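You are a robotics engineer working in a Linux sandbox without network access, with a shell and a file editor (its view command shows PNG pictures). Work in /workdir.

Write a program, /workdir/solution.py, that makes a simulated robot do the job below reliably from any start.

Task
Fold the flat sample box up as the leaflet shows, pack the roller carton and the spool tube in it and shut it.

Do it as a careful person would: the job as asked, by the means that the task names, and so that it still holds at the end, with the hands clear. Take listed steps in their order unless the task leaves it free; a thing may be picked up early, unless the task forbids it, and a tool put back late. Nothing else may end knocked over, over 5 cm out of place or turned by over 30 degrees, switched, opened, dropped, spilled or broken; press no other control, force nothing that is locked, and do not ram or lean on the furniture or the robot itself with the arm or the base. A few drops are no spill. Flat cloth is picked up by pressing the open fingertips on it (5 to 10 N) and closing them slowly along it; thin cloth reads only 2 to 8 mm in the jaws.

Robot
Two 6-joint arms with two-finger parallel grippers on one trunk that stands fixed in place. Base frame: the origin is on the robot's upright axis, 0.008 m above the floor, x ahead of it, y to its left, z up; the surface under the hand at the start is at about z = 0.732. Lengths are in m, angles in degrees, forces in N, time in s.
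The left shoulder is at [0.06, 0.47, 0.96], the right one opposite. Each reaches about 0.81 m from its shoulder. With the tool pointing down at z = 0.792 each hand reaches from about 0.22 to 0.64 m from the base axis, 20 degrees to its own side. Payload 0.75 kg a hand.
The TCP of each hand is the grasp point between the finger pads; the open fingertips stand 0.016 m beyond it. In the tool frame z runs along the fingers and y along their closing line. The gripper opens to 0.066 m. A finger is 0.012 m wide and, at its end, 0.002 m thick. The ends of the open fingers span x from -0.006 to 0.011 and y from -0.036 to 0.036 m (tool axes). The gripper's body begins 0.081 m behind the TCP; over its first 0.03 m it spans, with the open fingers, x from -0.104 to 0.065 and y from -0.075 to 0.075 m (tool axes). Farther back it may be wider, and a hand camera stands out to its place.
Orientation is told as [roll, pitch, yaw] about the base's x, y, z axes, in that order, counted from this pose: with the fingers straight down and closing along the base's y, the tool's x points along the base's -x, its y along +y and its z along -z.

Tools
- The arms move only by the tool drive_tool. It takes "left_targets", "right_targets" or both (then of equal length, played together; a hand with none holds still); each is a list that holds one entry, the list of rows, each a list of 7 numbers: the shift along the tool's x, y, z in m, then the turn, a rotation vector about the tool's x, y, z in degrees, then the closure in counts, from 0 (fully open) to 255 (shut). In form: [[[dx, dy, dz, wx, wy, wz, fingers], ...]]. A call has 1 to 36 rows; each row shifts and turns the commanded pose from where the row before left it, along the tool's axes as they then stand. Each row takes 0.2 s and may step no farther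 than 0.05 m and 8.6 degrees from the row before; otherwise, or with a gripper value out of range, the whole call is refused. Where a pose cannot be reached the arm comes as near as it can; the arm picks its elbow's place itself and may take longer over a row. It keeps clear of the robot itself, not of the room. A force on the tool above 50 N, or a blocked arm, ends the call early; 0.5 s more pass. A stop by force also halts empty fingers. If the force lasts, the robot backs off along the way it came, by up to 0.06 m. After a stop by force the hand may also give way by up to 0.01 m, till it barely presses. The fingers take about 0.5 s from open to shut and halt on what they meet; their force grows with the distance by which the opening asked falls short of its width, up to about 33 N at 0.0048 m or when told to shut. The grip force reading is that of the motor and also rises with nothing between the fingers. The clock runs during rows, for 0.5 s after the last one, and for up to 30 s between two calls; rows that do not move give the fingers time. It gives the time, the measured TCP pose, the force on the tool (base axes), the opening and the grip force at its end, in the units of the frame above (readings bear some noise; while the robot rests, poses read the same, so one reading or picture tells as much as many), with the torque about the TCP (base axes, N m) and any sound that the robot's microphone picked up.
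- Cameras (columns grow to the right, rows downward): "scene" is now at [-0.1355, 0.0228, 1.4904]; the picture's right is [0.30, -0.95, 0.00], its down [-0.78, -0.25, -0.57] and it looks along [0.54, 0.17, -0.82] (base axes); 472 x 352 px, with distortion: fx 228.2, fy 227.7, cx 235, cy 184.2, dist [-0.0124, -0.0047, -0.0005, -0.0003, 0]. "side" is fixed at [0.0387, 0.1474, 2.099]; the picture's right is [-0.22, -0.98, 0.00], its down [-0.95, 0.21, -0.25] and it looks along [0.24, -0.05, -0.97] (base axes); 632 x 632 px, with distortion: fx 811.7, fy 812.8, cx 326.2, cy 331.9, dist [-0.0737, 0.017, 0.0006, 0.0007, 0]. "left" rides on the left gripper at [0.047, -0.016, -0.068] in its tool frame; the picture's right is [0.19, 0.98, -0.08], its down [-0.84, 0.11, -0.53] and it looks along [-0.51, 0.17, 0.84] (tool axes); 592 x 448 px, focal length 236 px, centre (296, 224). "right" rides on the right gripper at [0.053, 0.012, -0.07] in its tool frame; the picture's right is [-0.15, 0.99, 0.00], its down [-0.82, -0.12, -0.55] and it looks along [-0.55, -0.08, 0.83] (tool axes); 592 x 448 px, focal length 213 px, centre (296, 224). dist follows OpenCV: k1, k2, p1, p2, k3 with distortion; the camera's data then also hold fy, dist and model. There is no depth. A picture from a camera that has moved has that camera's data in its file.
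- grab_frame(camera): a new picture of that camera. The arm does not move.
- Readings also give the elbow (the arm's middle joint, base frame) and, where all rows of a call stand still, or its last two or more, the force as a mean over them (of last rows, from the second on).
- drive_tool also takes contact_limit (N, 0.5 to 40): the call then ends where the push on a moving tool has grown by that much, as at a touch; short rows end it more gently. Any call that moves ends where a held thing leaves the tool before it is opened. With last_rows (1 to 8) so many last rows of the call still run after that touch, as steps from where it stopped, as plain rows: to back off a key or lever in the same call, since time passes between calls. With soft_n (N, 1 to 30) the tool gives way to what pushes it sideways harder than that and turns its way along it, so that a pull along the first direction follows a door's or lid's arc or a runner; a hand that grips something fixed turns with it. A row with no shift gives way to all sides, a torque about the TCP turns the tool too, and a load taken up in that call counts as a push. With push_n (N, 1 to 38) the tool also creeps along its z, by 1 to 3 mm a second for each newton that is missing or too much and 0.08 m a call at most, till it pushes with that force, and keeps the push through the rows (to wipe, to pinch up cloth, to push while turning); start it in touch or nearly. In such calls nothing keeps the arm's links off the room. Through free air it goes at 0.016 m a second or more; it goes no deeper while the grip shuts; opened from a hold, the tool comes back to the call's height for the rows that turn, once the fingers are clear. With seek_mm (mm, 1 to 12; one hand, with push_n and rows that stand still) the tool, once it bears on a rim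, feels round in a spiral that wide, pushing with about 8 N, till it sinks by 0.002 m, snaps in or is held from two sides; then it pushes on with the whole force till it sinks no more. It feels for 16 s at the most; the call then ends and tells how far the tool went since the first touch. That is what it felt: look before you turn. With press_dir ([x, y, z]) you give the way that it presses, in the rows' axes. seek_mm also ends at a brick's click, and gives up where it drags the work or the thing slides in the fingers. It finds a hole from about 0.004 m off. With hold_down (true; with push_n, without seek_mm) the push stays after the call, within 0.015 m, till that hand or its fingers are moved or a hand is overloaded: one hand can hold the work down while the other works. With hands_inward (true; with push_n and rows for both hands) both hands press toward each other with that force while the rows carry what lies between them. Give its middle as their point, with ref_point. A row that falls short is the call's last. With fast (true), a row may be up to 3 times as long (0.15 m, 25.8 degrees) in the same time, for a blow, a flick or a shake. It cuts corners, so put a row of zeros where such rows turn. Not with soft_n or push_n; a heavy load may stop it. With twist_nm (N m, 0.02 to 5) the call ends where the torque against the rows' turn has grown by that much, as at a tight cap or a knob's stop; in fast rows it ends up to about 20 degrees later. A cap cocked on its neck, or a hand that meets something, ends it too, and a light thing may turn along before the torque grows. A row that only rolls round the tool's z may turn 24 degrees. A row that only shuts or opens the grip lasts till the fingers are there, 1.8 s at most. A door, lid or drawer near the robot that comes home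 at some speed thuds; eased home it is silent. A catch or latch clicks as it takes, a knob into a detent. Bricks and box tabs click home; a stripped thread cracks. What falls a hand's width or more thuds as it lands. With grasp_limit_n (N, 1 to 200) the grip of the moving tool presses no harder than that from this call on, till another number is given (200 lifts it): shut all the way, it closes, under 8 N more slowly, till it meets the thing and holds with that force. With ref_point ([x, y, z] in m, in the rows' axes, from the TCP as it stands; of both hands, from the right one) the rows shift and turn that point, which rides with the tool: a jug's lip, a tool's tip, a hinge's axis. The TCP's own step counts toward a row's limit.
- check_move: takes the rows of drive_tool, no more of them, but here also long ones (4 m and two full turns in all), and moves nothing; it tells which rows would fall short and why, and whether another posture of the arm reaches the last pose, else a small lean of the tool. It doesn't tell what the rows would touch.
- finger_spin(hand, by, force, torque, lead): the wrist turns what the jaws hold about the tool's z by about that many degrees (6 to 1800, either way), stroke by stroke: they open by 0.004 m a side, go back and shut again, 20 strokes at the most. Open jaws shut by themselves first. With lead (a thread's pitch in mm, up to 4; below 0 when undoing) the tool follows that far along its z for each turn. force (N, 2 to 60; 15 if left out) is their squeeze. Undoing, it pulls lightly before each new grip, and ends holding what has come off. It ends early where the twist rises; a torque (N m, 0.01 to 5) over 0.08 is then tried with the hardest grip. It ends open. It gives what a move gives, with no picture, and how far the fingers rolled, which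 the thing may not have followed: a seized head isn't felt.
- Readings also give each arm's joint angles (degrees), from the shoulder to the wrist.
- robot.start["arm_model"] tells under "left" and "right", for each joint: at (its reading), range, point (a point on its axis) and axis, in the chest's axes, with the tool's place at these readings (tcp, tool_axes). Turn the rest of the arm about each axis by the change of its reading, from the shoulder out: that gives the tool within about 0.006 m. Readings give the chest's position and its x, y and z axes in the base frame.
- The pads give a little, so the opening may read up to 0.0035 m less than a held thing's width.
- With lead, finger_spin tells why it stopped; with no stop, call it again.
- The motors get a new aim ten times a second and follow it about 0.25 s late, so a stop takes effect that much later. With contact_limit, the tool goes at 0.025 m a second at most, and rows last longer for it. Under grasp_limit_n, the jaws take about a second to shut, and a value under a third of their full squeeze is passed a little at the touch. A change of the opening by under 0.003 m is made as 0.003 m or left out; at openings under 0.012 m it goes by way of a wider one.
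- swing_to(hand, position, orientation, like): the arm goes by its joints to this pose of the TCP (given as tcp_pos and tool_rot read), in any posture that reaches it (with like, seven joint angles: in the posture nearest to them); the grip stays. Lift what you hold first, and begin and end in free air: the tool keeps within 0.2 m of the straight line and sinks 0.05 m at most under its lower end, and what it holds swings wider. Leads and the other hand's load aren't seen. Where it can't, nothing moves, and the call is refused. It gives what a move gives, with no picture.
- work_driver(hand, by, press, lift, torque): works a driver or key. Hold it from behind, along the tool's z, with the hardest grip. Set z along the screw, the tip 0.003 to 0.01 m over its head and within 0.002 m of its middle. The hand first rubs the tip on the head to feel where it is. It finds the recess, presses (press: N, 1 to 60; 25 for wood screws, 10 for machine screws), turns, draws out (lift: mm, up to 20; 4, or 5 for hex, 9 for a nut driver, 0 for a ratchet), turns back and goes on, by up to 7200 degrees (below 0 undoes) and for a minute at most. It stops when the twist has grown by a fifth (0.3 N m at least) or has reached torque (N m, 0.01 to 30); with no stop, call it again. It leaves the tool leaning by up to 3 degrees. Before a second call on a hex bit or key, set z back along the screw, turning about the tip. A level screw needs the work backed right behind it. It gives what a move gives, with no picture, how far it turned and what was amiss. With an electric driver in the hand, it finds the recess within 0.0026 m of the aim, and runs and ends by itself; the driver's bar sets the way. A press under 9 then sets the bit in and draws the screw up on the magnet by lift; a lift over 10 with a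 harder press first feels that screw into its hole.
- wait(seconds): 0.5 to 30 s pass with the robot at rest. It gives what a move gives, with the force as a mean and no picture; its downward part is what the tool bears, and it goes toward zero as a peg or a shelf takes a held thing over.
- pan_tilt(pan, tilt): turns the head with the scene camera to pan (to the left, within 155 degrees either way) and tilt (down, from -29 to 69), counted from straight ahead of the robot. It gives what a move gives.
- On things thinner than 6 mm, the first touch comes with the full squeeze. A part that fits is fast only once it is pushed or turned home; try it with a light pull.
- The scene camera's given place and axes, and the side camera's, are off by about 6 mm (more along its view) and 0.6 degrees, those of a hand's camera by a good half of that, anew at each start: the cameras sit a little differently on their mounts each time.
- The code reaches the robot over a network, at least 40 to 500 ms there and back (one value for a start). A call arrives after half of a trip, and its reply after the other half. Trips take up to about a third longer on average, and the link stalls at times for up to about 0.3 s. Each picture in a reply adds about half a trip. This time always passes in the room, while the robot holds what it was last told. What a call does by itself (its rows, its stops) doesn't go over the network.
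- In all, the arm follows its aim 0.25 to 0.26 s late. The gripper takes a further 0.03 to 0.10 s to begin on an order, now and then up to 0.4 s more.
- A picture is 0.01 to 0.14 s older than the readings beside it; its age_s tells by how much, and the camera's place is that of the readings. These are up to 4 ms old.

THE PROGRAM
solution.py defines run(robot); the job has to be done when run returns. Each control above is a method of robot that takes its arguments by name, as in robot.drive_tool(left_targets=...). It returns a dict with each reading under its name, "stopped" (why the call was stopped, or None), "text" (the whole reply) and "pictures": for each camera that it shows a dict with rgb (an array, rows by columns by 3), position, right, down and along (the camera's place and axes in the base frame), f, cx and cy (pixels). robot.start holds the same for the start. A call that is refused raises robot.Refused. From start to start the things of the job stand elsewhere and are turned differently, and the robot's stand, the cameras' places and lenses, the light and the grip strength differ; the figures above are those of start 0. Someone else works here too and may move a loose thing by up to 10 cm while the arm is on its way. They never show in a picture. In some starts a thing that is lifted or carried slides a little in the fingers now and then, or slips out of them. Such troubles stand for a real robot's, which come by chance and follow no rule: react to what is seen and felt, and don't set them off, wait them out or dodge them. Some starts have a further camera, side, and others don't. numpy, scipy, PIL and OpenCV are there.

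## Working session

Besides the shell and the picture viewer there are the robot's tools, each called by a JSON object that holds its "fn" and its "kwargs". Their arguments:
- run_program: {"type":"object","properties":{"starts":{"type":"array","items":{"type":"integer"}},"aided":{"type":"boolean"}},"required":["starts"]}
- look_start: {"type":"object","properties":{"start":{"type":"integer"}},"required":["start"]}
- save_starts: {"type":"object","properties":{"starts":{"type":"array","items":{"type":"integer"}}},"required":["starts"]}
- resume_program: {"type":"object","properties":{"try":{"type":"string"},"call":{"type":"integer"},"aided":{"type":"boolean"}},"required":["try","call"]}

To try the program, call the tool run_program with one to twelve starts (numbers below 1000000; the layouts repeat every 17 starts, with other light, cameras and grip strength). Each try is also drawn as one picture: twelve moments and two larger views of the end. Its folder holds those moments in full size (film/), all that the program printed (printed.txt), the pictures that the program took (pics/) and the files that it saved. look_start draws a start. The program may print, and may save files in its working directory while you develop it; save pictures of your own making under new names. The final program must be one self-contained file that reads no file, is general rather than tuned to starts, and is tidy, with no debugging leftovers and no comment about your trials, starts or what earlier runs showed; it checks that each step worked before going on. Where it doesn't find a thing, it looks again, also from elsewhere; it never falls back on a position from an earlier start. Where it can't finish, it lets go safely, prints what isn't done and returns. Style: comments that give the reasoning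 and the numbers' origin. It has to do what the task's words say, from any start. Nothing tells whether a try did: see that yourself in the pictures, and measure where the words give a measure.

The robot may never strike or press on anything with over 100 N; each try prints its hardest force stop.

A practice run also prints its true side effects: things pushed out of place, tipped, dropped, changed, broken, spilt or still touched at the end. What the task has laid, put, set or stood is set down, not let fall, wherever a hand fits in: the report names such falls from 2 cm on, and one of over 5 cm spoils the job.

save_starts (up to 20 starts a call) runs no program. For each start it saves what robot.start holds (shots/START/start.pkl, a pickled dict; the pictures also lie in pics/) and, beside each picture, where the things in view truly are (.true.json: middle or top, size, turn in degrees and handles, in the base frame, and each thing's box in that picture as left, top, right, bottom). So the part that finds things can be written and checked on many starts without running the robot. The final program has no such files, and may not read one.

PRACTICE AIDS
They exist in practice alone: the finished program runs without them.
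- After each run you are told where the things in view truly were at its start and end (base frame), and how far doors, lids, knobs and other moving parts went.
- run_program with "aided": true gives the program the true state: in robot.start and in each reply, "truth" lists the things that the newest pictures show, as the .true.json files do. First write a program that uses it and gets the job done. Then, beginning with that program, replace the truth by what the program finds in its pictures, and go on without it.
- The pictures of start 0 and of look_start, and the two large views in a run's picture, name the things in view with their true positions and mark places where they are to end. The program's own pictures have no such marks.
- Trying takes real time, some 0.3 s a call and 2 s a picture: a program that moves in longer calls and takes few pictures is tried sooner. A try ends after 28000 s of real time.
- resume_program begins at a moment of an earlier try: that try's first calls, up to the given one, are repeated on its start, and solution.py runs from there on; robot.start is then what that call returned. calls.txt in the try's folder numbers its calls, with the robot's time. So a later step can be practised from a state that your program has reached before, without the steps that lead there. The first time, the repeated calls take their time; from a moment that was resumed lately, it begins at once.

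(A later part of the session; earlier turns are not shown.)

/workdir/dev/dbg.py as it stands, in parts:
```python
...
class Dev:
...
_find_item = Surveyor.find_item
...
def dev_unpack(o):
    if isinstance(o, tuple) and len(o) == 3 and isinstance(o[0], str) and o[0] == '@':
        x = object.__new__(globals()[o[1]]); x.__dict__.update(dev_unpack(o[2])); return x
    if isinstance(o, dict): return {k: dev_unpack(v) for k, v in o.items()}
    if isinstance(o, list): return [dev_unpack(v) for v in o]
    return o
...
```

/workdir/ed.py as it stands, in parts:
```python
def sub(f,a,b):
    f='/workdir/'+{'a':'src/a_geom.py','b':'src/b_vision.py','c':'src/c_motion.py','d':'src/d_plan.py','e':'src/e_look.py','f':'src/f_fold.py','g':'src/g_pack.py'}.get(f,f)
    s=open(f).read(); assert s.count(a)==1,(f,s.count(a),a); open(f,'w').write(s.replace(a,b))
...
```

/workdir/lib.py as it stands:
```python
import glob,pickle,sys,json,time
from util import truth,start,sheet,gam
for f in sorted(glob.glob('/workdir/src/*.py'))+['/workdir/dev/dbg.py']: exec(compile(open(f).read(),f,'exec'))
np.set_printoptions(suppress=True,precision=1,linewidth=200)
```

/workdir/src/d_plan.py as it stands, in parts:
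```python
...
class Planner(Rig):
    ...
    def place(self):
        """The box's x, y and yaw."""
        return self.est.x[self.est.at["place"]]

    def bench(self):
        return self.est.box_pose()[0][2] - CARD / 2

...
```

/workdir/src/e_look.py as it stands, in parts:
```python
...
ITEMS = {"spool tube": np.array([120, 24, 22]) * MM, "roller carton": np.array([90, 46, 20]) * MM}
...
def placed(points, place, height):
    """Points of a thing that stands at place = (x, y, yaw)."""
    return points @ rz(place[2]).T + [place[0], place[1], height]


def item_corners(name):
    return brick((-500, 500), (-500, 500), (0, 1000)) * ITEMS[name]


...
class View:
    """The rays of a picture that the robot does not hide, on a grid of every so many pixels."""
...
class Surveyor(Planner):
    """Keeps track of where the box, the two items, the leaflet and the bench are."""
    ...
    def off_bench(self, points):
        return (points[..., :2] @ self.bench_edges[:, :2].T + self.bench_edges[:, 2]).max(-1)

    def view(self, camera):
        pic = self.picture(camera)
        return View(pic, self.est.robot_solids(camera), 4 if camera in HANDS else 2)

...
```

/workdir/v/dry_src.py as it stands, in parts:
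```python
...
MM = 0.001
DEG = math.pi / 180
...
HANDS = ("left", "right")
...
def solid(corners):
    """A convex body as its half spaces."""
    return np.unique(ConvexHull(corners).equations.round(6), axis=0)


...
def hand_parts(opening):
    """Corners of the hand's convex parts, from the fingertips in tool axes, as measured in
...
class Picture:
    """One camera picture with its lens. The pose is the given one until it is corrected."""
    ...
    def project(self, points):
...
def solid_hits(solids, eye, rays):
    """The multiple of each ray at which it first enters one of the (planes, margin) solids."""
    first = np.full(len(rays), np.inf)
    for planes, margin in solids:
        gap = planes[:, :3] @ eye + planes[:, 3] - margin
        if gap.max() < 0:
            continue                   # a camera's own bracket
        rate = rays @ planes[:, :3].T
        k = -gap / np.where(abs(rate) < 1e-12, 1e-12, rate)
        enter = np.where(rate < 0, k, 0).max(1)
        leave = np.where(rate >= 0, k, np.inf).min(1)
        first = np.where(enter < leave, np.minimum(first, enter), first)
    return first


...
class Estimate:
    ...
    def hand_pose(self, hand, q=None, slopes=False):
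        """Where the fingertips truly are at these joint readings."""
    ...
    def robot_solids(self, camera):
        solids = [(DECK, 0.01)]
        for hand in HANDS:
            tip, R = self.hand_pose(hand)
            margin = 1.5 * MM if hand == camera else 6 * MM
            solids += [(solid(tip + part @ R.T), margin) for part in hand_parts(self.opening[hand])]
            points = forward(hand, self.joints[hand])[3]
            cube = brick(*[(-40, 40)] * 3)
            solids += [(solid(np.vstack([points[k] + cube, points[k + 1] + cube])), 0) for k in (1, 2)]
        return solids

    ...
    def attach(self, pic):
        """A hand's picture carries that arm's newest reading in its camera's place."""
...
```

```bash
cd /workdir && cat items_test.py && cat dev/dbg.py && cat dev/full.py mk.sh sum.py
```

```text
from lib import *
import lib; _find_item = lib._find_item
import os; os.chdir('/tmp'); Dev.out=open('/dev/null','w')
db=pickle.load(open('/workdir/items.pkl','rb')); E=[]
for (d,c),(n,pics,st,T) in db.items():
    job=dev_unpack(pickle.loads(st)); cam,=pics; pic=Picture(cam,pics[cam]); job.est.attach(pic); pic.number=c
    name=[k for k in ITEMS if k.startswith(n)][0]; t=T[name]
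    job.last=(0,0); ok=_find_item(job,name,View(pic,job.est.robot_solids(cam),4 if cam in HANDS else 2))
    if ok:
        p=job.items[name][0]; e=(np.linalg.norm(p[:2]-t['centre'][:2])*1000,abs(wrap(2*(p[2]-t['yaw']*DEG))/2/DEG)); E.append(e)
    if not ok or e[0]>(9 if cam in HANDS else 14) or e[1]>(4 if cam in HANDS else 14): print(d,c,cam,n,ok,'%.2f %.2f'%getattr(job,'last',(0,0)),'%.0f %.0f'%e if ok else '')
print(len(db),np.median(E,0))


def overlay(est, pic, text='', scale=1):
    im = np.clip(255 * (pic.rgb[..., ::-1] / 255) ** 0.75, 0, 255).astype(np.uint8).copy()
    which, agree, on_card = getattr(est, 'agreed', (np.zeros(0, int), [], []))
    uv = pic.project(est.outline(pic, est.frames(), which)[0])
    if pic.camera not in HANDS:
        c = pic.project(est.box_pose()[0] + [0, 0, .03]); r = 0.3 * pic.focal[0] / np.linalg.norm(pic.eye - est.box_pose()[0]); k = 296 / r
        im = cv2.warpAffine(im, np.array([[k, 0, 296 - k * c[0]], [0, k, 224 - k * c[1]]]), (592, 448), flags=cv2.INTER_CUBIC); uv = (uv - c) * k + [296, 224]
    for q, a, c in zip(uv, agree, on_card):
        cv2.circle(im, tuple(np.round(q * 4).astype(int)), 4, ((255, 255, 0) if c else (0, 255, 0)) if a else ((255, 0, 255) if c else (0, 0, 255)), -1, cv2.LINE_AA, 2)
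    if pic.camera in HANDS: im = im[::-1, ::-1].copy()
    cv2.putText(im, text, (4, 18), 0, 0.6, (0, 255, 255), 2)
    return im


import pickle, os, sys, traceback
class Dev:
    more = False; log = []; calls = 0; out = None; n = 0; keys = None
def say(*a):
    if Dev.out is None: Dev.out = open('out.txt', 'w')
    print(*a, file=Dev.out, flush=True)
def f1(v, k=1): return '[' + ' '.join('%.1f' % (x * k) for x in v) + ']'
SHORT = {'left side': 'side+', 'right side': 'side-', 'left front ear': 'front ear+', 'right front ear': 'front ear-', 'left back ear': 'back ear+', 'right back ear': 'back ear-', 'front wall': 'front', 'wall top': 'top', 'inner wall': 'inner', 'back wall': 'back', 'lid': 'lid', 'lid flap': 'flap', 'left lid wing': 'wing+', 'right lid wing': 'wing-'}
def true_angles(r): return {SHORT[t['name'][16:]]: t['now'] for t in r.get('truth', []) if 'now' in t}
def truth_line(r):
    b = [t for t in r.get('truth', []) if t['name'] == 'flat sample box']
    a = ' '.join('%s=%.0f' % (k.replace('ront ear', 'e').replace('ack ear', 'e'), v) for k, v in sorted(true_angles(r).items()) if abs(v) >= 1)
    return ('box %s %.0f t%.0f ' % (f1(b[0]['centre'], 1000).replace('.0', ''), (b[0]['yaw'] + 360) % 360 - 180, b[0]['tilt']) if b else '') + a
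def short(k): return k.replace('ront ear', 'e').replace('ack ear', 'e')
_call = Rig.call
def dev_call(self, tool, **kw):
    try: r = _call(self, tool, **kw)
    except self.robot.Refused as e:
        Dev.calls += Dev.count_refused; say('REFUSED', tool, str(e)[:200]); raise
    Dev.calls += 1
    Dev.log.append((Dev.calls, tool, {h: (a.command.copy(), a.wanted.copy(), a.way.copy()) for h, a in self.arms.items()}, r, pickle.dumps(dev_pack(self)) if tool == 'grab_frame' else None))
    Dev.truth = {**Dev.truth, **true_angles(r)}
    for t in r.get('truth', []):
        if 'centre' in t: Dev.things[t['name']] = t
    if tool in ('drive_tool', 'swing_to', 'wait'):
        s = '%d %s t%.0f' % (Dev.calls, tool[:2], r['t'])
        for h in HANDS:
            if h + '_targets' in kw or kw.get('hand') == h:
                o, R = self.est.box_pose()
                s += ' %s b%s e%s F%s w%.1f' % (h[0].upper(), f1((self.tip(h) - o) @ R, 1000), f1((self.tip(h) - self.aim(h).tip) @ R, 1000), f1(r.get(h + '_mean force', r[h + '_force']) @ R), r[h + '_gripper_width'] * 1000)
                if Dev.more: s += ' T%s g%.0f' % (f1(np.array(r[h + '_torque']) @ R, 10), r[h + '_grasp_force'])
        ex = {k: v for k, v in r.items() if v and not k.startswith(('left_', 'right_', 'left joints', 'right joints', 'chest', 'head')) and k not in ('t', 'text', 'truth', 'pictures', 'stops so far') and not k.startswith('stopped in')}
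        if 'held thing' in str(ex.get('stopped')): s += ' LEFT' + ex.pop('stopped')[14:17]
        tl = truth_line(r)
        ta = {k: round(v) for k, v in true_angles(r).items()}; old = Dev.keys or ('', {}); bx = tl[:tl.find(' ', tl.find(' t') + 1)] if tl.startswith('box') else ''
        ch = ' '.join('%s=%d' % (short(k), v) for k, v in sorted(ta.items()) if abs(v - old[1].get(k, 0)) >= 3)
        num = lambda b: np.array([float(x) for x in re.findall(r'-?\d+', b)])
        if bx and old[0] and (abs(num(bx) - num(old[0])) < [3, 3, 2, 2, 2]).all(): bx = old[0]
        say(s, bx if bx != old[0] else '', ch, ex or ''); Dev.keys = (bx or old[0], {**old[1], **{k: v for k, v in ta.items() if abs(v - old[1].get(k, 0)) >= 3}})
    return r
Rig.call = dev_call; Dev.truth = {}; Dev.things = {}; Dev.count_refused = 0
_fit = Estimate.fit
def dev_fit(self, pic):
    self.agreed = (np.zeros(0, int), [], [])
    f = _fit(self, pic)
    if Dev.calls:
        b = self.x[self.at['box']]; t = Dev.things.get('flat sample box')
        say('   fit', pic.camera, '%.2f' % f[0], f1(b[:3] - (t['centre'] if t else 0), 1000), '%.1f' % (wrap(b[5] - ((t['yaw'] - 180) * DEG if t else 0)) / DEG),
            ' '.join('%s=%.0f(%.0f)' % (short(c), self.angle(c), v) for c, v in sorted(Dev.truth.items()) if abs(self.angle(c) - v) > 4) if t else
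            '| ' + ' '.join('%s=%.0f' % (short(c), self.angle(c)) for c in CREASES if abs(self.angle(c)) > 4))
        cv2.imwrite('o%03d_%s.jpg' % (pic.number, pic.camera), overlay(self, pic, '%d %s %.2f' % (pic.number, pic.camera, f[0])))
    return f
Estimate.fit = dev_fit
_picture = Rig.picture
def dev_picture(self, camera):
    pic = _picture(self, camera); pic.number = Dev.calls
    return pic
Rig.picture = dev_picture
_find_item = Surveyor.find_item
def dev_find_item(self, name, view):
    self.last = (0, 0); ok = _find_item(self, name, view); t = Dev.things.get(name); p = self.items.get(name, [np.zeros(3)])[0]
    say('  item', Dev.calls, name[:5], view.pic.camera, ok, '%.2f %.2f' % self.last, f1(p[:2] - (t['centre'][:2] if t else 0), 1000), '%.0f' % (wrap(2 * (p[2] - (t['yaw'] * DEG if t else 0))) / 2 / DEG))
    pic = view.pic; im = np.clip(255 * (pic.rgb[..., ::-1] / 255) ** 0.75, 0, 255).astype(np.uint8).copy()
    if name in self.items: cv2.polylines(im, [cv2.convexHull(np.int32(pic.project(placed(item_corners(name), *self.items[name])).clip(-3000, 3000)))], True, (0, 255, 0) if ok else (0, 0, 255))
    im = cv2.resize(im[::-1, ::-1] if pic.camera in HANDS else im, (592, 448)); cv2.putText(im, '%d %s' % (pic.number, name), (4, 18), 0, 0.6, (0, 255, 255), 2)
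    cv2.imwrite('o%03d_%s.jpg' % (pic.number, pic.camera), im)
    return ok
Surveyor.find_item = dev_find_item
CLASSES = ('Arm', 'Pose', 'Estimate', 'Job')
def dev_pack(o):
    if type(o).__name__ in CLASSES: return ('@', type(o).__name__, dev_pack({k: v for k, v in o.__dict__.items() if k != 'robot'}))
    if isinstance(o, dict): return {k: dev_pack(v) for k, v in o.items()}
    if isinstance(o, list): return [dev_pack(v) for v in o]
    return o
def dev_unpack(o):
    if isinstance(o, tuple) and len(o) == 3 and isinstance(o[0], str) and o[0] == '@':
        x = object.__new__(globals()[o[1]]); x.__dict__.update(dev_unpack(o[2])); return x
    if isinstance(o, dict): return {k: dev_unpack(v) for k, v in o.items()}
    if isinstance(o, list): return [dev_unpack(v) for v in o]
    return o
def checkpoint(rig, name):
    r = rig.call('wait', seconds=0.5)
    pickle.dump((np.array(r['left_tcp_pos'] + r['right_tcp_pos'] + [r['t'] / 1000]), Dev.calls, name, dev_pack(rig), Dev.truth, Dev.things), open('/workdir/ck/%s_%d.pkl' % (os.path.basename(os.getcwd()), Dev.calls), 'wb'))
    say('CHECKPOINT', name, os.path.basename(os.getcwd()), Dev.calls, 't%.0f' % r['t'])
def restore(robot):
    import glob
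    r = robot.start
    if r['t'] == 0: return Job(robot), 0
    k = np.array(r['left_tcp_pos'] + r['right_tcp_pos'] + [r['t'] / 1000])
    best = min((pickle.load(open(f, 'rb')) for f in sorted(glob.glob('/workdir/ck/*_%s_*.pkl' % os.path.basename(os.getcwd()).split('_')[1]))[::-1]), key=lambda c: np.linalg.norm(c[0] - k))
    rig = dev_unpack(best[3]); rig.robot = robot; Dev.calls = best[1]; Dev.truth, Dev.things = best[4:]; say('restored', best[1], best[2], '%.4f' % np.linalg.norm(best[0] - k))
    return rig, best[2]
def snap(rig, *cams):
    for c in cams:
        pic = rig.picture(c); rig.est.agreed = (np.zeros(0, int), [], [])
        cv2.imwrite('o%03d_%s.jpg' % (Dev.calls, c), overlay(rig.est, pic, '%d %s' % (Dev.calls, c)))
_choose = Planner.choose
def dev_choose(self, what, options, path_of, touched=(), partner=(), dislike=None, limit=2.5):
    import time; t0 = time.process_time(); options = list(options)
    try: o = _choose(self, what, options, path_of, touched, partner, dislike, limit); bad = None
    except Stuck as e: o = _choose(self, what, options, path_of, touched, partner, dislike, 1e12); bad = e
    m = {}
    for p, f in path_of(*o):
        for n, v in self.margins(o[0], p, f, touched, partner): m[n] = min(m.get(n, 99), v)
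    low = ' '.join('%s=%.0f' % nv for nv in m.items() if nv[1] < 15)
    if not what.startswith(('move the', 'look from')) or min(m.values()) < 5: say('  plan', what, *(x if isinstance(x, (str, tuple, dict, type(None))) else '%g' % round(float(x), 3) for x in o), '|', low, '%.0fs' % (time.process_time() - t0))
    if bad: raise bad
    return o
Planner.choose = dev_choose
_let_go = Job.let_go
def dev_let_go(self):
    e = sys.exc_info()
    if e[1]: say('MISHAP', Dev.calls, str(e[1])[:150], '@', '>'.join(f.name for f in traceback.extract_tb(e[2])[1:] if not f.name.startswith(('dev_', '<'))))
    Dev.mishaps += bool(e[1])
    if Dev.mishaps > Dev.allowed: raise SystemError('mishap')
    _let_go(self)
Job.let_go = dev_let_go; Dev.mishaps = 0; Dev.allowed = 99; Dev.until = 99
def run(robot):
    job, at = restore(robot)
    try:
        for number, (name, step) in list(enumerate(job.steps()))[at:Dev.until]:
            say('STEP', number, name)
            mishap = job.attempt(step)
            if mishap: say('FAILED', mishap); print('FAILED', number); return
            checkpoint(job, number + 1)
        job.let_go(); say('DONE', Dev.mishaps); print('DONE')
    except Exception as e: say('EXC', traceback.format_exc()[-30 if isinstance(e, SystemError) else -700:]); print("EXC")
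    finally: pickle.dump(Dev.log, open('log.pkl', 'wb'))
def restore_log(robot, name, call):
    """state at the picture that follows this call"""
    log = pickle.load(open('/workdir/runs/%s/log.pkl' % name, 'rb'))
    for e in log:
        if e[0] <= call:
            Dev.truth = {**Dev.truth, **true_angles(e[3])}
            for t in e[3].get('truth', []):
                if 'centre' in t: Dev.things[t['name']] = t
    rig = dev_unpack(pickle.loads([e for e in log if e[0] == call + 1][0][4])); rig.robot = robot; Dev.calls = call
    return rig
Dev.allowed = 3
#!/bin/bash
cd /workdir; cat src/*.py dev/dbg.py dev/$1.py > solution.py; python3 -m py_compile solution.py
import sys,glob,re,os
ds=sorted(glob.glob('/workdir/runs/*')); n=int(sys.argv[1]) if len(sys.argv)>1 else 1
for d in ds[-n:]:
    if not os.path.exists(d+'/out.txt'): print(d,'no log'); continue
    o='== '+d.split('/')[-1]; c=0
    for l in open(d+'/out.txt'):
        l=l.rstrip(); m=re.match(r'(\d+) (dr|sw|wa) t\d+',l)
        if m:
            c=int(m[1])
            if '{' in l: o+=' <%d %s>'%(c,l[l.index('{')+1:][:70].replace("'",''))
        elif l.startswith('CHECKPOINT'): o+=' %s:%s'%(l.split()[1],l.split()[3])
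        elif l.startswith('  plan'):
            if re.search(r'=-([3-9]|\d\d)',l.split('|')[-1]): o+='\n  %d %s'%(c,l.strip())
        elif l.startswith('  item'):
            if 'False' in l: o+=' ['+' '.join(l.split()[1:7])+']'
        elif l.startswith(('STEP','   fit','SystemError','EXC ^','      ')): pass
        elif l.strip(): o+='\n  '+l[:200]
    print(o if len(o)<1200 else o[:900]+' ... '+o[-300:])
```

```bash
cd /workdir && cat > t26.py <<'E'
from lib import *
import lib
import os; os.chdir('/tmp'); Dev.out=open('/dev/null','w')
db=pickle.load(open('/workdir/items.pkl','rb'))
seen=set()
for (d,c),(n,pics,st,T) in db.items():
    job=dev_unpack(pickle.loads(st))
    for name in ITEMS:
        t=T.get(name)
        if not t: continue
        k=(d,name,round(t['centre'][0],2),round(t['centre'][1],2))
        if k in seen: continue
        seen.add(k)
        o=job.off_bench(placed(item_corners(name),[*t['centre'][:2],t['yaw']*DEG],0)).max()
        if o>-0.04: print(k,c,'%.3f'%o)
E
python3 t26.py; cat ed.py; ls runs | tail -8
```

```text
('runs/033_start14', 'spool tube', 0.25, 0.28) 15 -0.034
('runs/033_start2', 'spool tube', 0.58, 0.14) 44 -0.040
('runs/033_start2', 'roller carton', 0.48, 0.23) 57 -0.011
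('runs/035_start2', 'roller carton', 0.5, 0.23) 42 -0.011
('runs/042_start2', 'roller carton', 0.5, 0.23) 42 -0.010
def sub(f,a,b):
    f='/workdir/'+{'a':'src/a_geom.py','b':'src/b_vision.py','c':'src/c_motion.py','d':'src/d_plan.py','e':'src/e_look.py','f':'src/f_fold.py','g':'src/g_pack.py'}.get(f,f)
    s=open(f).read(); assert s.count(a)==1,(f,s.count(a),a); open(f,'w').write(s.replace(a,b))
def between(f,a,b,new):
    p='/workdir/'+{'d':'src/d_plan.py','e':'src/e_look.py','f':'src/f_fold.py','g':'src/g_pack.py','c':'src/c_motion.py','b':'src/b_vision.py'}[f]; s=open(p).read(); assert s.count(a)==1,a; i=s.index(a); j=s.index(b,i); open(p,'w').write(s[:i]+new+s[j:])
040_start0
041_start3
042_start0
042_start2
042_start3
042_start5
042_start7
042_start9
```

```bash
cd /workdir && cat > t26.py <<'E'
from lib import *
import lib
import os; os.chdir('/tmp'); Dev.out=open('/dev/null','w')
db=pickle.load(open('/workdir/items.pkl','rb'))
ims=[]
_fi=Surveyor.fit_item
def fi(self,name,view,rays,votes,seed):
    pic=view.pic
    im=np.clip(pic.rgb[...,::-1],0,255).astype(np.uint8).copy()
    uv=pic.project(pic.eye+rays)
    for q,v in zip(uv,votes): cv2.circle(im,tuple(np.round(q).astype(int)),0,(0,255,0) if v>.8 else (255,255,0) if v>0 else (0,0,255) if v<0 else (0,0,0))
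    ok=_fi(self,name,view,rays,votes,seed); print(seed,ok,self.last)
    ims.append(im); return ok
Surveyor.fit_item=fi
for key in [('runs/042_start9',451),('runs/033_start0',16)]:
    n,pics,st,T=db[key]
    job=dev_unpack(pickle.loads(st)); cam,=pics; pic=Picture(cam,pics[cam]); job.est.attach(pic)
    name=[k for k in ITEMS if k.startswith(n)][0]; print(name,T[name]['centre'],job.bench(),job.place())
    lib._find_item(job,name,View(pic,job.est.robot_solids(cam),4 if cam in HANDS else 2))
cv2.imwrite('/workdir/v/a.png',np.hstack([cv2.resize(i,(592,448)) for i in (ims[0],ims[-1])]))
E
python3 t26.py
```

```text
roller carton [0.536, 0.222, 0.752] 0.7397683058063879 [ 0.4 -0.  -0.1]
[0.5 0.2] False (np.float64(0.7417391304347825), np.float64(0.19040846104813455))
roller carton [0.438, 0.299, 0.742] 0.7363011396623413 [ 0.3  0.1 -0.4]
[0.4 0.3] False (np.float64(0.7894736842105263), np.float64(0.2878640789036113))
```

View /workdir/v/a.png

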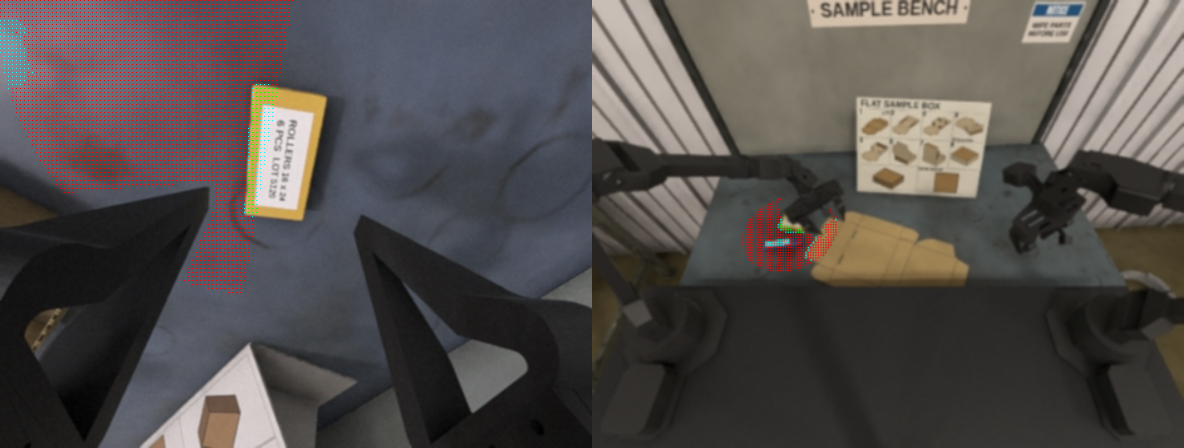

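```bash
cd /workdir && cat > t26.py <<'E'
from lib import *
import os; os.chdir('/tmp'); Dev.out=open('/dev/null','w')
db=pickle.load(open('/workdir/items.pkl','rb'))
n,pics,st,T=db[('runs/042_start9',451)]
job=dev_unpack(pickle.loads(st)); cam,=pics; pic=Picture(cam,pics[cam]); job.est.attach(pic)
print([round(1-View(pic,[s],4).free.mean(),2) for s in job.est.robot_solids(cam)])
tip,R=job.est.hand_pose(cam); print((pic.eye-tip)@R*1000)
E
python3 t26.py
```

```text
[np.float64(0.0), np.float64(0.06), np.float64(0.13), np.float64(0.09), np.float64(0.14), np.float64(0.0), np.float64(0.0), np.float64(0.57), np.float64(0.0), np.float64(0.0), np.float64(0.0), np.float64(0.0), np.float64(0.0), np.float64(0.0), np.float64(0.0), np.float64(0.0), np.float64(0.0), np.float64(0.0), np.float64(0.0), np.float64(0.0), np.float64(0.0)]
[ 54.2 -13.5 -93.2]
```

```bash
cd /workdir && python3 - <<'E'
from ed import *
sub('b','''            margin = 1.5 * MM if hand == camera else 6 * MM
            solids += [(solid(tip + part @ R.T), margin) for part in hand_parts(self.opening[hand])]
''','''            # Of its own hand, a camera sees only the fingers.
            count, margin = (4, 1.5 * MM) if hand == camera else (None, 6 * MM)
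            solids += [(solid(tip + part @ R.T), margin) for part in hand_parts(self.opening[hand])[:count]]
''')
sub('b','''        if gap.max() < 0:
            continue                   # a camera's own bracket
''','''        if gap.max() < 0:
            continue                   # the eye is inside this one
''')
E
echo "Dev.allowed = 1" > dev/full.py; ./mk.sh full && cat lib.py && python3 items_test.py
```

```text
import glob,pickle,sys,json,time
from util import truth,start,sheet,gam
for f in sorted(glob.glob('/workdir/src/*.py'))+['/workdir/dev/dbg.py']: exec(compile(open(f).read(),f,'exec'))
np.set_printoptions(suppress=True,precision=1,linewidth=200)
runs/033_start0 16 scene rolle False 0.79 0.29 
runs/033_start0 18 left rolle False 0.00 0.00 
runs/033_start14 16 scene rolle False 0.88 0.20 
runs/033_start14 18 left rolle False 0.00 0.00 
runs/033_start2 29 scene spool False 0.00 0.00 
runs/033_start2 31 left spool True 0.68 1.01 13 0
runs/033_start2 37 left spool True 0.64 1.00 9 0
runs/033_start2 44 scene spool False 0.93 0.49 
runs/033_start2 50 left rolle True 0.71 1.00 9 1
runs/033_start5 16 scene rolle False 0.32 0.94 
runs/035_start2 30 scene spool True 0.96 1.13 14 2
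runs/035_start7 22 left spool True 0.67 0.73 11 0
runs/042_start2 34 left rolle True 0.73 1.00 9 1
runs/042_start7 20 left spool True 0.64 1.00 17 0
153 [4.4 1. ]
```

{"fn": "run_program", "kwargs": {"starts": [0,2,3,5,7,9], "aided": true}}

```text
start 0: the program ran to its end; ended at 757 s after 333 calls; force stops 1, the hardest at 55 N; side effects: sample box front is still touched; sample box roll is still touched; sample box inner is still touched; sample box left side is still touched; picture: runs/043_start0/film.png
truly, at the start (base frame, m): flat sample box middle [0.333, 0.059, 0.734], turned 159.0 degrees; roller carton middle [0.438, 0.299, 0.742], turned -99.0 degrees; flat sample box inside top [0.332, 0.057, 0.735], turned 159.0 degrees; spool tube middle [0.359, 0.321, 0.743], turned -82.0 degrees; flat sample box back wall middle [0.298, -0.033, 0.734], turned to -0.0 degrees (shut 90.0, open 0.0); flat sample box right back ear middle [0.195, 0.006, 0.734], turned to 0.0 degrees (shut 90.0, open 0.0); flat sample box right side middle [0.229, 0.098, 0.734], turned to 0.0 degrees (shut 90.0, open 0.0); flat sample box lid middle [0.265, -0.12, 0.734], turned to 0.0 degrees (shut 90.0, open 0.0); flat sample box left back ear middle [0.402, -0.072, 0.734], turned to 0.0 degrees (shut 90.0, open 0.0); flat sample box left side middle [0.436, 0.02, 0.734], turned to 0.0 degrees (shut 90.0, open 0.0); flat sample box front wall middle [0.367, 0.151, 0.734], turned to -0.0 degrees (shut 90.0, open 0.0); flat sample box right lid wing middle [0.17, -0.088, 0.734], turned to 0.0 degrees (shut 90.0, open 0.0); flat sample box right front ear middle [0.265, 0.191, 0.734], turned to -0.0 degrees (shut 90.0, open 0.0); flat sample box wall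 top middle [0.377, 0.176, 0.734], turned to -0.0 degrees (shut 90.0, open 0.0); flat sample box left lid wing middle [0.358, -0.159, 0.734], turned to 0.0 degrees (shut 90.0, open 0.0); flat sample box left front ear middle [0.471, 0.113, 0.734], turned to -0.0 degrees (shut 90.0, open 0.0)
truly, at the end (base frame, m): flat sample box middle [0.394, -0.033, 0.734], turned 178.0 degrees; roller carton middle [0.439, 0.322, 0.742], turned 0.0 degrees; flat sample box inside top [0.394, -0.034, 0.735], turned 178.0 degrees; spool tube middle [0.338, 0.362, 0.743], turned -120.0 degrees; flat sample box left side middle [0.481, -0.035, 0.758], turned to 89.9 degrees (shut 90.0, open 0.0); flat sample box right front ear middle [0.339, 0.04, 0.759], turned to 89.6 degrees (shut 90.0, open 0.0); flat sample box left back ear middle [0.452, -0.112, 0.758], turned to 75.8 degrees (shut 90.0, open 0.0); flat sample box wall top middle [0.397, 0.041, 0.782], turned to 81.9 degrees (shut 90.0, open 0.0); flat sample box inner wall middle [0.396, 0.016, 0.772], turned to 37.7 degrees (shut 90.0, open 0.0); flat sample box front wall middle [0.397, 0.043, 0.758], turned to 86.9 degrees (shut 90.0, open 0.0); flat sample box right side middle [0.307, -0.03, 0.758], turned to 88.1 degrees (shut 90.0, open 0.0); flat sample box left front ear middle [0.454, 0.037, 0.758], turned to 89.4 degrees (shut 90.0, open 0.0); flat sample box back wall middle [0.391, -0.131, 0.734], turned to -0.0 degrees (shut 90.0, open 0.0); flat sample box right back ear middle [0.331, -0.108, 0.759], turned to 75.5 degrees (shut 90.0, open 0.0); flat sample box left lid wing middle [0.488, -0.23, 0.734], turned to 0.1 degrees (shut 90.0, open 0.0); flat sample box lid middle [0.388, -0.224, 0.734], turned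 to 0.0 degrees (shut 90.0, open 0.0)
truly, parts that move: flat sample box back wall turns from 90 (shut) to 0 (open) degrees: -0 at the start, -0.6 to 2.6 on the way, -0 at the end; flat sample box right back ear turns from 90 (shut) to 0 (open) degrees: 0 at the start, 0 to 129.8 on the way, 75.5 at the end; flat sample box right side turns from 90 (shut) to 0 (open) degrees: 0 at the start, 0 to 126.7 on the way, 88.1 at the end; flat sample box lid turns from 90 (shut) to 0 (open) degrees: 0 at the start, -0.1 to 1.8 on the way, 0 at the end; flat sample box left back ear turns from 90 (shut) to 0 (open) degrees: 0 at the start, -0.7 to 130.2 on the way, 75.8 at the end; flat sample box left side turns from 90 (shut) to 0 (open) degrees: 0 at the start, 0 to 127.7 on the way, 89.9 at the end; flat sample box front wall turns from 90 (shut) to 0 (open) degrees: -0 at the start, -0.8 to 90.7 on the way, 86.9 at the end; flat sample box right lid wing turns from 90 (shut) to 0 (open) degrees: 0 at the start, 0 to 0.3 on the way, 0.3 at the end
EXC

start 2: the program ran to its end; ended at 333 s after 167 calls; force stops 0; side effects: none; picture: runs/043_start2/film.png
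truly, at the start (base frame, m): flat sample box middle [0.258, -0.182, 0.736], turned 142.0 degrees; roller carton middle [0.405, 0.094, 0.744], turned -62.0 degrees; flat sample box inside top [0.257, -0.184, 0.737], turned 142.0 degrees; spool tube middle [0.468, -0.046, 0.745], turned -165.0 degrees; flat sample box inner wall middle [0.352, -0.062, 0.736], turned to 0.0 degrees (shut 90.0, open 0.0); leaflet middle [0.506, -0.478, 0.867], turned -134.0 degrees; flat sample box wall top middle [0.336, -0.084, 0.736], turned to -0.0 degrees (shut 90.0, open 0.0); flat sample box right front ear middle [0.233, -0.035, 0.736], turned to -0.0 degrees (shut 90.0, open 0.0); flat sample box front wall middle [0.319, -0.105, 0.736], turned to -0.0 degrees (shut 90.0, open 0.0); flat sample box left front ear middle [0.407, -0.172, 0.736], turned to -0.0 degrees (shut 90.0, open 0.0); flat sample box left side middle [0.345, -0.251, 0.736], turned to 0.0 degrees (shut 90.0, open 0.0); flat sample box right side middle [0.171, -0.114, 0.736], turned to 0.0 degrees (shut 90.0, open 0.0); flat sample box left back ear middle [0.284, -0.327, 0.736], turned to 0.0 degrees (shut 90.0, open 0.0); flat sample box left lid wing middle [0.217, -0.397, 0.736], turned to 0.0 degrees (shut 90.0, open 0.0); flat sample box back wall middle [0.197, -0.26, 0.736], turned to -0.0 degrees (shut 90.0, open 0.0); flat sample box lid middle [0.14, -0.333, 0.736], turned to 0.0 degrees (shut 90.0, open 0.0)
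truly, at the end (base frame, m): flat sample box middle [0.415, 0.016, 0.736], turned 177.0 degrees; roller carton middle [0.537, 0.206, 0.744], turned -60.0 degrees; flat sample box inside top [0.415, 0.014, 0.737], turned 177.0 degrees; spool tube middle [0.579, 0.107, 0.745], turned -90.0 degrees; flat sample box front wall middle [0.42, 0.114, 0.736], turned to 0.0 degrees (shut 90.0, open 0.0); flat sample box wall top middle [0.421, 0.141, 0.736], turned to -0.0 degrees (shut 90.0, open 0.0); flat sample box right front ear middle [0.31, 0.121, 0.737], turned to 0.3 degrees (shut 90.0, open 0.0); flat sample box left front ear middle [0.513, 0.111, 0.759], turned to -0.0 degrees (shut 90.0, open 0.0); flat sample box inner wall middle [0.422, 0.168, 0.736], turned to -0.0 degrees (shut 90.0, open 0.0); flat sample box right side middle [0.305, 0.021, 0.737], turned to 2.4 degrees (shut 90.0, open 0.0); flat sample box left side middle [0.508, 0.012, 0.759], turned to 74.8 degrees (shut 90.0, open 0.0); flat sample box back wall middle [0.411, -0.082, 0.736], turned to -0.0 degrees (shut 90.0, open 0.0); flat sample box right back ear middle [0.301, -0.077, 0.737], turned to 0.1 degrees (shut 90.0, open 0.0); flat sample box left back ear middle [0.504, -0.086, 0.759], turned to 0.0 degrees (shut 90.0, open 0.0); flat sample box right lid wing middle [0.306, -0.174, 0.736], turned to 0.0 degrees (shut 90.0, open 0.0); flat sample box lid flap middle [0.402, -0.264, 0.736], turned to 0.0 degrees (shut 90.0, open 0.0)
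truly, parts that move: flat sample box inner wall turns from 90 (shut) to 0 (open) degrees: 0 at the start, 0 to 0 on the way, -0 at the end; flat sample box wall top turns from 90 (shut) to 0 (open) degrees: -0 at the start, -0 to -0 on the way, -0 at the end; flat sample box right front ear turns from 90 (shut) to 0 (open) degrees: -0 at the start, -0 to 0.3 on the way, 0.3 at the end; flat sample box front wall turns from 90 (shut) to 0 (open) degrees: -0 at the start, -0 to 0.1 on the way, 0 at the end; flat sample box left front ear turns from 90 (shut) to 0 (open) degrees: -0 at the start, -0 to -0 on the way, -0 at the end; flat sample box left side turns from 90 (shut) to 0 (open) degrees: 0 at the start, 0 to 128.3 on the way, 74.8 at the end; flat sample box right side turns from 90 (shut) to 0 (open) degrees: 0 at the start, 0 to 2.5 on the way, 2.4 at the end; flat sample box left back ear turns from 90 (shut) to 0 (open) degrees: 0 at the start, 0 to 0 on the way, 0 at the end
EXC

start 3: the program ran to its end; ended at 979 s after 417 calls; force stops 0; side effects: sample box right side is still touched; picture: runs/043_start3/film.png
truly, at the start (base frame, m): flat sample box middle [0.3, -0.12, 0.751], turned -163.0 degrees; roller carton middle [0.47, 0.259, 0.76], turned -135.0 degrees; flat sample box inside top [0.301, -0.121, 0.753], turned -163.0 degrees; spool tube middle [0.257, 0.238, 0.761], turned 149.0 degrees; flat sample box left side middle [0.406, -0.088, 0.751], turned to 0.0 degrees (shut 90.0, open 0.0); flat sample box front wall middle [0.272, -0.025, 0.751], turned to -0.0 degrees (shut 90.0, open 0.0); flat sample box left front ear middle [0.378, 0.008, 0.751], turned to -0.0 degrees (shut 90.0, open 0.0);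 flat sample box wall top middle [0.264, 0.001, 0.751], turned to -0.0 degrees (shut 90.0, open 0.0); flat sample box back wall middle [0.328, -0.214, 0.751], turned to -0.0 degrees (shut 90.0, open 0.0); flat sample box left back ear middle [0.434, -0.182, 0.751], turned to 0.0 degrees (shut 90.0, open 0.0); flat sample box inner wall middle [0.257, 0.027, 0.751], turned to 0.0 degrees (shut 90.0, open 0.0); flat sample box right side middle [0.194, -0.151, 0.751], turned to 0.0 degrees (shut 90.0, open 0.0); flat sample box right front ear middle [0.166, -0.055, 0.751], turned to -0.0 degrees (shut 90.0, open 0.0); flat sample box right back ear middle [0.222, -0.245, 0.751], turned to 0.0 degrees (shut 90.0, open 0.0); flat sample box lid middle [0.354, -0.303, 0.751], turned to 0.0 degrees (shut 90.0, open 0.0); flat sample box left lid wing middle [0.451, -0.277, 0.751], turned to 0.0 degrees (shut 90.0, open 0.0)
truly, at the end (base frame, m): flat sample box middle [0.359, 0.013, 0.751], turned 160.0 degrees; roller carton middle [0.359, 0.026, 0.763], turned -21.0 degrees; flat sample box inside top [0.358, 0.012, 0.753], turned 160.0 degrees; spool tube middle [0.344, -0.021, 0.764], turned -20.0 degrees; flat sample box right side middle [0.277, 0.042, 0.775], turned to 88.7 degrees (shut 90.0, open 0.0); flat sample box left lid wing middle [0.411, -0.114, 0.851], turned to 55.7 degrees (shut 90.0, open 0.0); flat sample box right front ear middle [0.328, 0.099, 0.776], turned to 89.6 degrees (shut 90.0, open 0.0); flat sample box right back ear middle [0.277, -0.036, 0.776], turned to 83.4 degrees (shut 90.0, open 0.0); flat sample box wall top middle [0.383, 0.08, 0.8], turned to 75.5 degrees (shut 90.0, open 0.0); flat sample box lid flap middle [0.324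, -0.084, 0.927], turned to 59.5 degrees (shut 90.0, open 0.0); flat sample box inner wall middle [0.381, 0.076, 0.777], turned to 103.4 degrees (shut 90.0, open 0.0); flat sample box lid middle [0.32, -0.097, 0.847], turned to 53.4 degrees (shut 90.0, open 0.0); flat sample box front wall middle [0.384, 0.083, 0.775], turned to 89.6 degrees (shut 90.0, open 0.0); flat sample box right lid wing middle [0.238, -0.052, 0.851], turned to 55.8 degrees (shut 90.0, open 0.0); flat sample box left back ear middle [0.391, -0.077, 0.776], turned to 83.0 degrees (shut 90.0, open 0.0); flat sample box back wall middle [0.327, -0.075, 0.765], turned to 34.2 degrees (shut 90.0, open 0.0)
truly, parts that move: flat sample box left side turns from 90 (shut) to 0 (open) degrees: 0 at the start, 0 to 129.3 on the way, 88.4 at the end; flat sample box front wall turns from 90 (shut) to 0 (open) degrees: -0 at the start, -0.8 to 90.6 on the way, 89.6 at the end; flat sample box left front ear turns from 90 (shut) to 0 (open) degrees: -0 at the start, -0.4 to 129.5 on the way, 89.9 at the end; flat sample box wall top turns from 90 (shut) to 0 (open) degrees: -0 at the start, -0.1 to 87.1 on the way, 75.5 at the end; flat sample box back wall turns from 90 (shut) to 0 (open) degrees: -0 at the start, -1.6 to 78.5 on the way, 34.2 at the end; flat sample box left back ear turns from 90 (shut) to 0 (open) degrees: 0 at the start, -1 to 130.5 on the way, 83 at the end; flat sample box inner wall turns from 90 (shut) to 0 (open) degrees: 0 at the start, 0 to 111.6 on the way, 103.4 at the end; flat sample box right side turns from 90 (shut) to 0 (open) degrees: 0 at the start, 0 to 128.8 on the way, 88.7 at the end
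EXC

start 5: the program ran to its end; ended at 920 s after 393 calls; force stops 0; side effects: sample box is still touched; picture: runs/043_start5/film.png
truly, at the start (base frame, m): flat sample box middle [0.332, -0.153, 0.734], turned 119.0 degrees; roller carton middle [0.582, 0.022, 0.743], turned 58.0 degrees; flat sample box inside top [0.331, -0.154, 0.736], turned 119.0 degrees; spool tube middle [0.365, 0.123, 0.744], turned -128.0 degrees; leaflet middle [0.507, -0.358, 0.866], turned -133.0 degrees; flat sample box left side middle [0.385, -0.25, 0.734], turned to 0.0 degrees (shut 90.0, open 0.0); flat sample box left back ear middle [0.3, -0.297, 0.734], turned to 0.0 degrees (shut 90.0, open 0.0); flat sample box left front ear middle [0.473, -0.202, 0.734], turned to -0.0 degrees (shut 90.0, open 0.0); flat sample box back wall middle [0.246, -0.2, 0.734], turned to -0.0 degrees (shut 90.0, open 0.0); flat sample box left lid wing middle [0.21, -0.334, 0.734], turned to 0.0 degrees (shut 90.0, open 0.0); flat sample box front wall middle [0.418, -0.105, 0.734], turned to -0.0 degrees (shut 90.0, open 0.0); flat sample box wall top middle [0.442, -0.092, 0.734], turned to -0.0 degrees (shut 90.0, open 0.0); flat sample box right front ear middle [0.366, -0.008, 0.734], turned to -0.0 degrees (shut 90.0, open 0.0); flat sample box right side middle [0.279, -0.056, 0.734], turned to 0.0 degrees (shut 90.0, open 0.0); flat sample box inner wall middle [0.466, -0.079, 0.734], turned to 0.0 degrees (shut 90.0, open 0.0); flat sample box lid middle [0.164, -0.245, 0.734], turned to 0.0 degrees (shut 90.0, open 0.0)
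truly, at the end (base frame, m): flat sample box middle [0.348, 0.056, 0.734], turned 175.0 degrees; roller carton middle [0.582, 0.022, 0.743], turned 58.0 degrees; flat sample box inside top [0.348, 0.054, 0.736], turned 175.0 degrees; spool tube middle [0.54, 0.265, 0.744], turned -60.0 degrees; flat sample box inner wall middle [0.353, 0.123, 0.761], turned to 104.5 degrees (shut 90.0, open 0.0); flat sample box front wall middle [0.354, 0.13, 0.759], turned to 89.7 degrees (shut 90.0, open 0.0); flat sample box wall top middle [0.354, 0.127, 0.783], turned to 74.3 degrees (shut 90.0, open 0.0); flat sample box right front ear middle [0.296, 0.131, 0.759], turned to 89.9 degrees (shut 90.0, open 0.0); flat sample box left front ear middle [0.412, 0.122, 0.759], turned to 89.9 degrees (shut 90.0, open 0.0); flat sample box right side middle [0.261, 0.063, 0.759], turned to 88.3 degrees (shut 90.0, open 0.0); flat sample box left side middle [0.435, 0.049, 0.759], turned to 88.3 degrees (shut 90.0, open 0.0); flat sample box right back ear middle [0.281, -0.015, 0.759], turned to 78.0 degrees (shut 90.0, open 0.0); flat sample box lid flap middle [0.33, -0.157, 0.867], turned to 56.1 degrees (shut 90.0, open 0.0); flat sample box left back ear middle [0.402, -0.025, 0.759], turned to 78.0 degrees (shut 90.0, open 0.0); flat sample box back wall middle [0.34, -0.041, 0.743], turned to 20.5 degrees (shut 90.0, open 0.0); flat sample box lid middle [0.334, -0.112, 0.8], turned to 24.2 degrees (shut 90.0, open 0.0)
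truly, parts that move: flat sample box left side turns from 90 (shut) to 0 (open) degrees: 0 at the start, 0 to 127.5 on the way, 88.3 at the end; flat sample box left back ear turns from 90 (shut) to 0 (open) degrees: 0 at the start, -1 to 130.2 on the way, 78 at the end; flat sample box left front ear turns from 90 (shut) to 0 (open) degrees: -0 at the start, -0 to 129.6 on the way, 89.9 at the end; flat sample box back wall turns from 90 (shut) to 0 (open) degrees: -0 at the start, -1.3 to 83.6 on the way, 20.5 at the end; flat sample box left lid wing turns from 90 (shut) to 0 (open) degrees: 0 at the start, -0.1 to 101.2 on the way, 58.3 at the end; flat sample box front wall turns from 90 (shut) to 0 (open) degrees: -0 at the start, -0.1 to 90.7 on the way, 89.7 at the end; flat sample box wall top turns from 90 (shut) to 0 (open) degrees: -0 at the start, -0.1 to 97.1 on the way, 74.3 at the end; flat sample box right front ear turns from 90 (shut) to 0 (open) degrees: -0 at the start, -0 to 129.9 on the way, 89.9 at the end
EXC

start 7: the program ran to its end; ended at 1042 s after 421 calls; force stops 0; side effects: sample box is still touched; picture: runs/043_start7/film.png
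truly, at the start (base frame, m): flat sample box middle [0.479, -0.097, 0.737], turned 176.0 degrees; roller carton middle [0.63, 0.241, 0.746], turned -93.0 degrees; flat sample box inside top [0.478, -0.099, 0.739], turned 176.0 degrees; spool tube middle [0.461, 0.215, 0.747], turned -34.0 degrees; flat sample box right back ear middle [0.362, -0.187, 0.737], turned to 0.0 degrees (shut 90.0, open 0.0); flat sample box right side middle [0.368, -0.09, 0.737], turned to 0.0 degrees (shut 90.0, open 0.0); flat sample box right lid wing middle [0.365, -0.284, 0.737], turned to 0.0 degrees (shut 90.0, open 0.0); flat sample box right front ear middle [0.375, 0.01, 0.737], turned to -0.0 degrees (shut 90.0, open 0.0); flat sample box back wall middle [0.472, -0.195, 0.737], turned to -0.0 degrees (shut 90.0, open 0.0); flat sample box lid middle [0.465, -0.288, 0.737], turned to 0.0 degrees (shut 90.0, open 0.0); flat sample box front wall middle [0.485, 0.001, 0.737], turned to -0.0 degrees (shut 90.0, open 0.0); flat sample box wall top middle [0.487, 0.028, 0.737], turned to -0.0 degrees (shut 90.0, open 0.0); flat sample box inner wall middle [0.489, 0.055, 0.737], turned to 0.0 degrees (shut 90.0, open 0.0); flat sample box left back ear middle [0.582, -0.202, 0.737], turned to 0.0 degrees (shut 90.0, open 0.0); flat sample box left side middle [0.589, -0.105, 0.737], turned to 0.0 degrees (shut 90.0, open 0.0); flat sample box lid flap middle [0.459, -0.376, 0.737], turned to 0.0 degrees (shut 90.0, open 0.0)
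truly, at the end (base frame, m): flat sample box middle [0.382, 0.001, 0.737], turned 179.0 degrees; roller carton middle [0.63, 0.241, 0.746], turned -93.0 degrees; flat sample box inside top [0.382, -0.001, 0.739], turned 179.0 degrees; spool tube middle [0.444, 0.304, 0.747], turned 1.0 degrees; flat sample box inner wall middle [0.383, 0.068, 0.762], turned to 96.7 degrees (shut 90.0, open 0.0); flat sample box front wall middle [0.383, 0.075, 0.761], turned to 89.5 degrees (shut 90.0, open 0.0); flat sample box wall top middle [0.383, 0.072, 0.786], turned to 82.4 degrees (shut 90.0, open 0.0); flat sample box right front ear middle [0.325, 0.072, 0.762], turned to 89.9 degrees (shut 90.0, open 0.0); flat sample box left front ear middle [0.441, 0.071, 0.762], turned to 89.9 degrees (shut 90.0, open 0.0); flat sample box right side middle [0.295, 0.002, 0.761], turned to 88.7 degrees (shut 90.0, open 0.0); flat sample box left side middle [0.469, 0.0, 0.761], turned to 88.7 degrees (shut 90.0, open 0.0); flat sample box right back ear middle [0.32, -0.075, 0.762], turned to 77.5 degrees (shut 90.0, open 0.0); flat sample box left back ear middle [0.441, -0.077, 0.762], turned to 77.5 degrees (shut 90.0, open 0.0); flat sample box back wall middle [0.38, -0.096, 0.744], turned to 17.8 degrees (shut 90.0, open 0.0); flat sample box lid flap middle [0.378, -0.234, 0.848], turned to 56.6 degrees (shut 90.0, open 0.0); flat sample box lid middle [0.379, -0.177, 0.79], turned to 15.7 degrees (shut 90.0, open 0.0)
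truly, parts that move: flat sample box right back ear turns from 90 (shut) to 0 (open) degrees: 0 at the start, 0 to 130.5 on the way, 77.5 at the end; flat sample box right side turns from 90 (shut) to 0 (open) degrees: 0 at the start, 0 to 126.5 on the way, 88.7 at the end; flat sample box right lid wing turns from 90 (shut) to 0 (open) degrees: 0 at the start, 0 to 101.1 on the way, 58.2 at the end; flat sample box right front ear turns from 90 (shut) to 0 (open) degrees: -0 at the start, -0 to 129.9 on the way, 89.9 at the end; flat sample box back wall turns from 90 (shut) to 0 (open) degrees: -0 at the start, -2.1 to 85.6 on the way, 17.8 at the end; flat sample box lid turns from 90 (shut) to 0 (open) degrees: 0 at the start, -0.4 to 42.7 on the way, 15.7 at the end; flat sample box front wall turns from 90 (shut) to 0 (open) degrees: -0 at the start, -1.6 to 90.7 on the way, 89.5 at the end; flat sample box wall top turns from 90 (shut) to 0 (open) degrees: -0 at the start, -0.1 to 97.2 on the way, 82.4 at the end
EXC

start 9: the program ran to its end; ended at 1137 s after 468 calls; force stops 0; side effects: sample box lid is still touched; picture: runs/043_start9/film.png
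truly, at the start (base frame, m): flat sample box middle [0.461, -0.133, 0.743], turned 167.0 degrees; roller carton middle [0.554, 0.09, 0.752], turned -32.0 degrees; flat sample box inside top [0.46, -0.134, 0.745], turned 167.0 degrees; spool tube middle [0.265, -0.004, 0.753], turned 107.0 degrees; flat sample box lid middle [0.419, -0.319, 0.743], turned to 0.0 degrees (shut 90.0, open 0.0); flat sample box back wall middle [0.439, -0.229, 0.743], turned to -0.0 degrees (shut 90.0, open 0.0); flat sample box right lid wing middle [0.32, -0.3, 0.743], turned to 0.0 degrees (shut 90.0, open 0.0); flat sample box right back ear middle [0.332, -0.204, 0.743], turned to 0.0 degrees (shut 90.0, open 0.0); flat sample box left lid wing middle [0.516, -0.344, 0.743], turned to 0.0 degrees (shut 90.0, open 0.0); flat sample box lid flap middle [0.399, -0.406, 0.743], turned to 0.0 degrees (shut 90.0, open 0.0); flat sample box left back ear middle [0.547, -0.252, 0.743], turned to 0.0 degrees (shut 90.0, open 0.0); flat sample box right front ear middle [0.375, -0.011, 0.743], turned to -0.0 degrees (shut 90.0, open 0.0); flat sample box right side middle [0.353, -0.108, 0.743], turned to 0.0 degrees (shut 90.0, open 0.0); flat sample box left side middle [0.569, -0.157, 0.743], turned to 0.0 degrees (shut 90.0, open 0.0); flat sample box inner wall middle [0.494, 0.016, 0.743], turned to 0.0 degrees (shut 90.0, open 0.0); flat sample box wall top middle [0.488, -0.01, 0.743], turned to -0.0 degrees (shut 90.0, open 0.0)
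truly, at the end (base frame, m): flat sample box middle [0.341, 0.008, 0.743], turned 166.0 degrees; roller carton middle [0.34, 0.023, 0.755], turned 164.0 degrees; flat sample box inside top [0.34, 0.006, 0.745], turned 166.0 degrees; spool tube middle [0.33, -0.027, 0.756], turned 166.0 degrees; flat sample box left lid wing middle [0.427, -0.045, 0.804], turned to 39.6 degrees (shut 90.0, open 0.0); flat sample box lid flap middle [0.351, 0.048, 0.832], turned to 56.7 degrees (shut 90.0, open 0.0); flat sample box left side middle [0.424, -0.013, 0.767], turned to 91.6 degrees (shut 90.0, open 0.0); flat sample box left front ear middle [0.413, 0.063, 0.766], turned to 89.6 degrees (shut 90.0, open 0.0); flat sample box lid middle [0.332, -0.029, 0.813], turned to 98.2 degrees (shut 90.0, open 0.0); flat sample box left back ear middle [0.38, -0.076, 0.766], turned to 88.5 degrees (shut 90.0, open 0.0); flat sample box wall top middle [0.358, 0.077, 0.792], turned to 81.1 degrees (shut 90.0, open 0.0); flat sample box inner wall middle [0.357, 0.073, 0.769], turned to 97.9 degrees (shut 90.0, open 0.0); flat sample box front wall middle [0.359, 0.08, 0.767], turned to 89.5 degrees (shut 90.0, open 0.0); flat sample box back wall middle [0.319, -0.077, 0.763], turned to 56.5 degrees (shut 90.0, open 0.0); flat sample box right front ear middle [0.302, 0.091, 0.768], turned to 89.6 degrees (shut 90.0, open 0.0); flat sample box right lid wing middle [0.238, 0.002, 0.806], turned to 30.6 degrees (shut 90.0, open 0.0)
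truly, parts that move: flat sample box lid turns from 90 (shut) to 0 (open) degrees: 0 at the start, -0.3 to 98.3 on the way, 98.2 at the end; flat sample box back wall turns from 90 (shut) to 0 (open) degrees: -0 at the start, -1.3 to 86.6 on the way, 56.5 at the end; flat sample box right lid wing turns from 90 (shut) to 0 (open) degrees: 0 at the start, 0 to 101.7 on the way, 30.6 at the end; flat sample box right back ear turns from 90 (shut) to 0 (open) degrees: 0 at the start, 0 to 130.2 on the way, 86.8 at the end; flat sample box left lid wing turns from 90 (shut) to 0 (open) degrees: 0 at the start, -0.5 to 101.5 on the way, 39.6 at the end; flat sample box lid flap turns from 90 (shut) to 0 (open) degrees: 0 at the start, -10 to 102.2 on the way, 56.7 at the end; flat sample box left back ear turns from 90 (shut) to 0 (open) degrees: 0 at the start, 0 to 130.9 on the way, 88.5 at the end; flat sample box right front ear turns from 90 (shut) to 0 (open) degrees: -0 at the start, -0 to 129.9 on the way, 89.6 at the end
EXC
```

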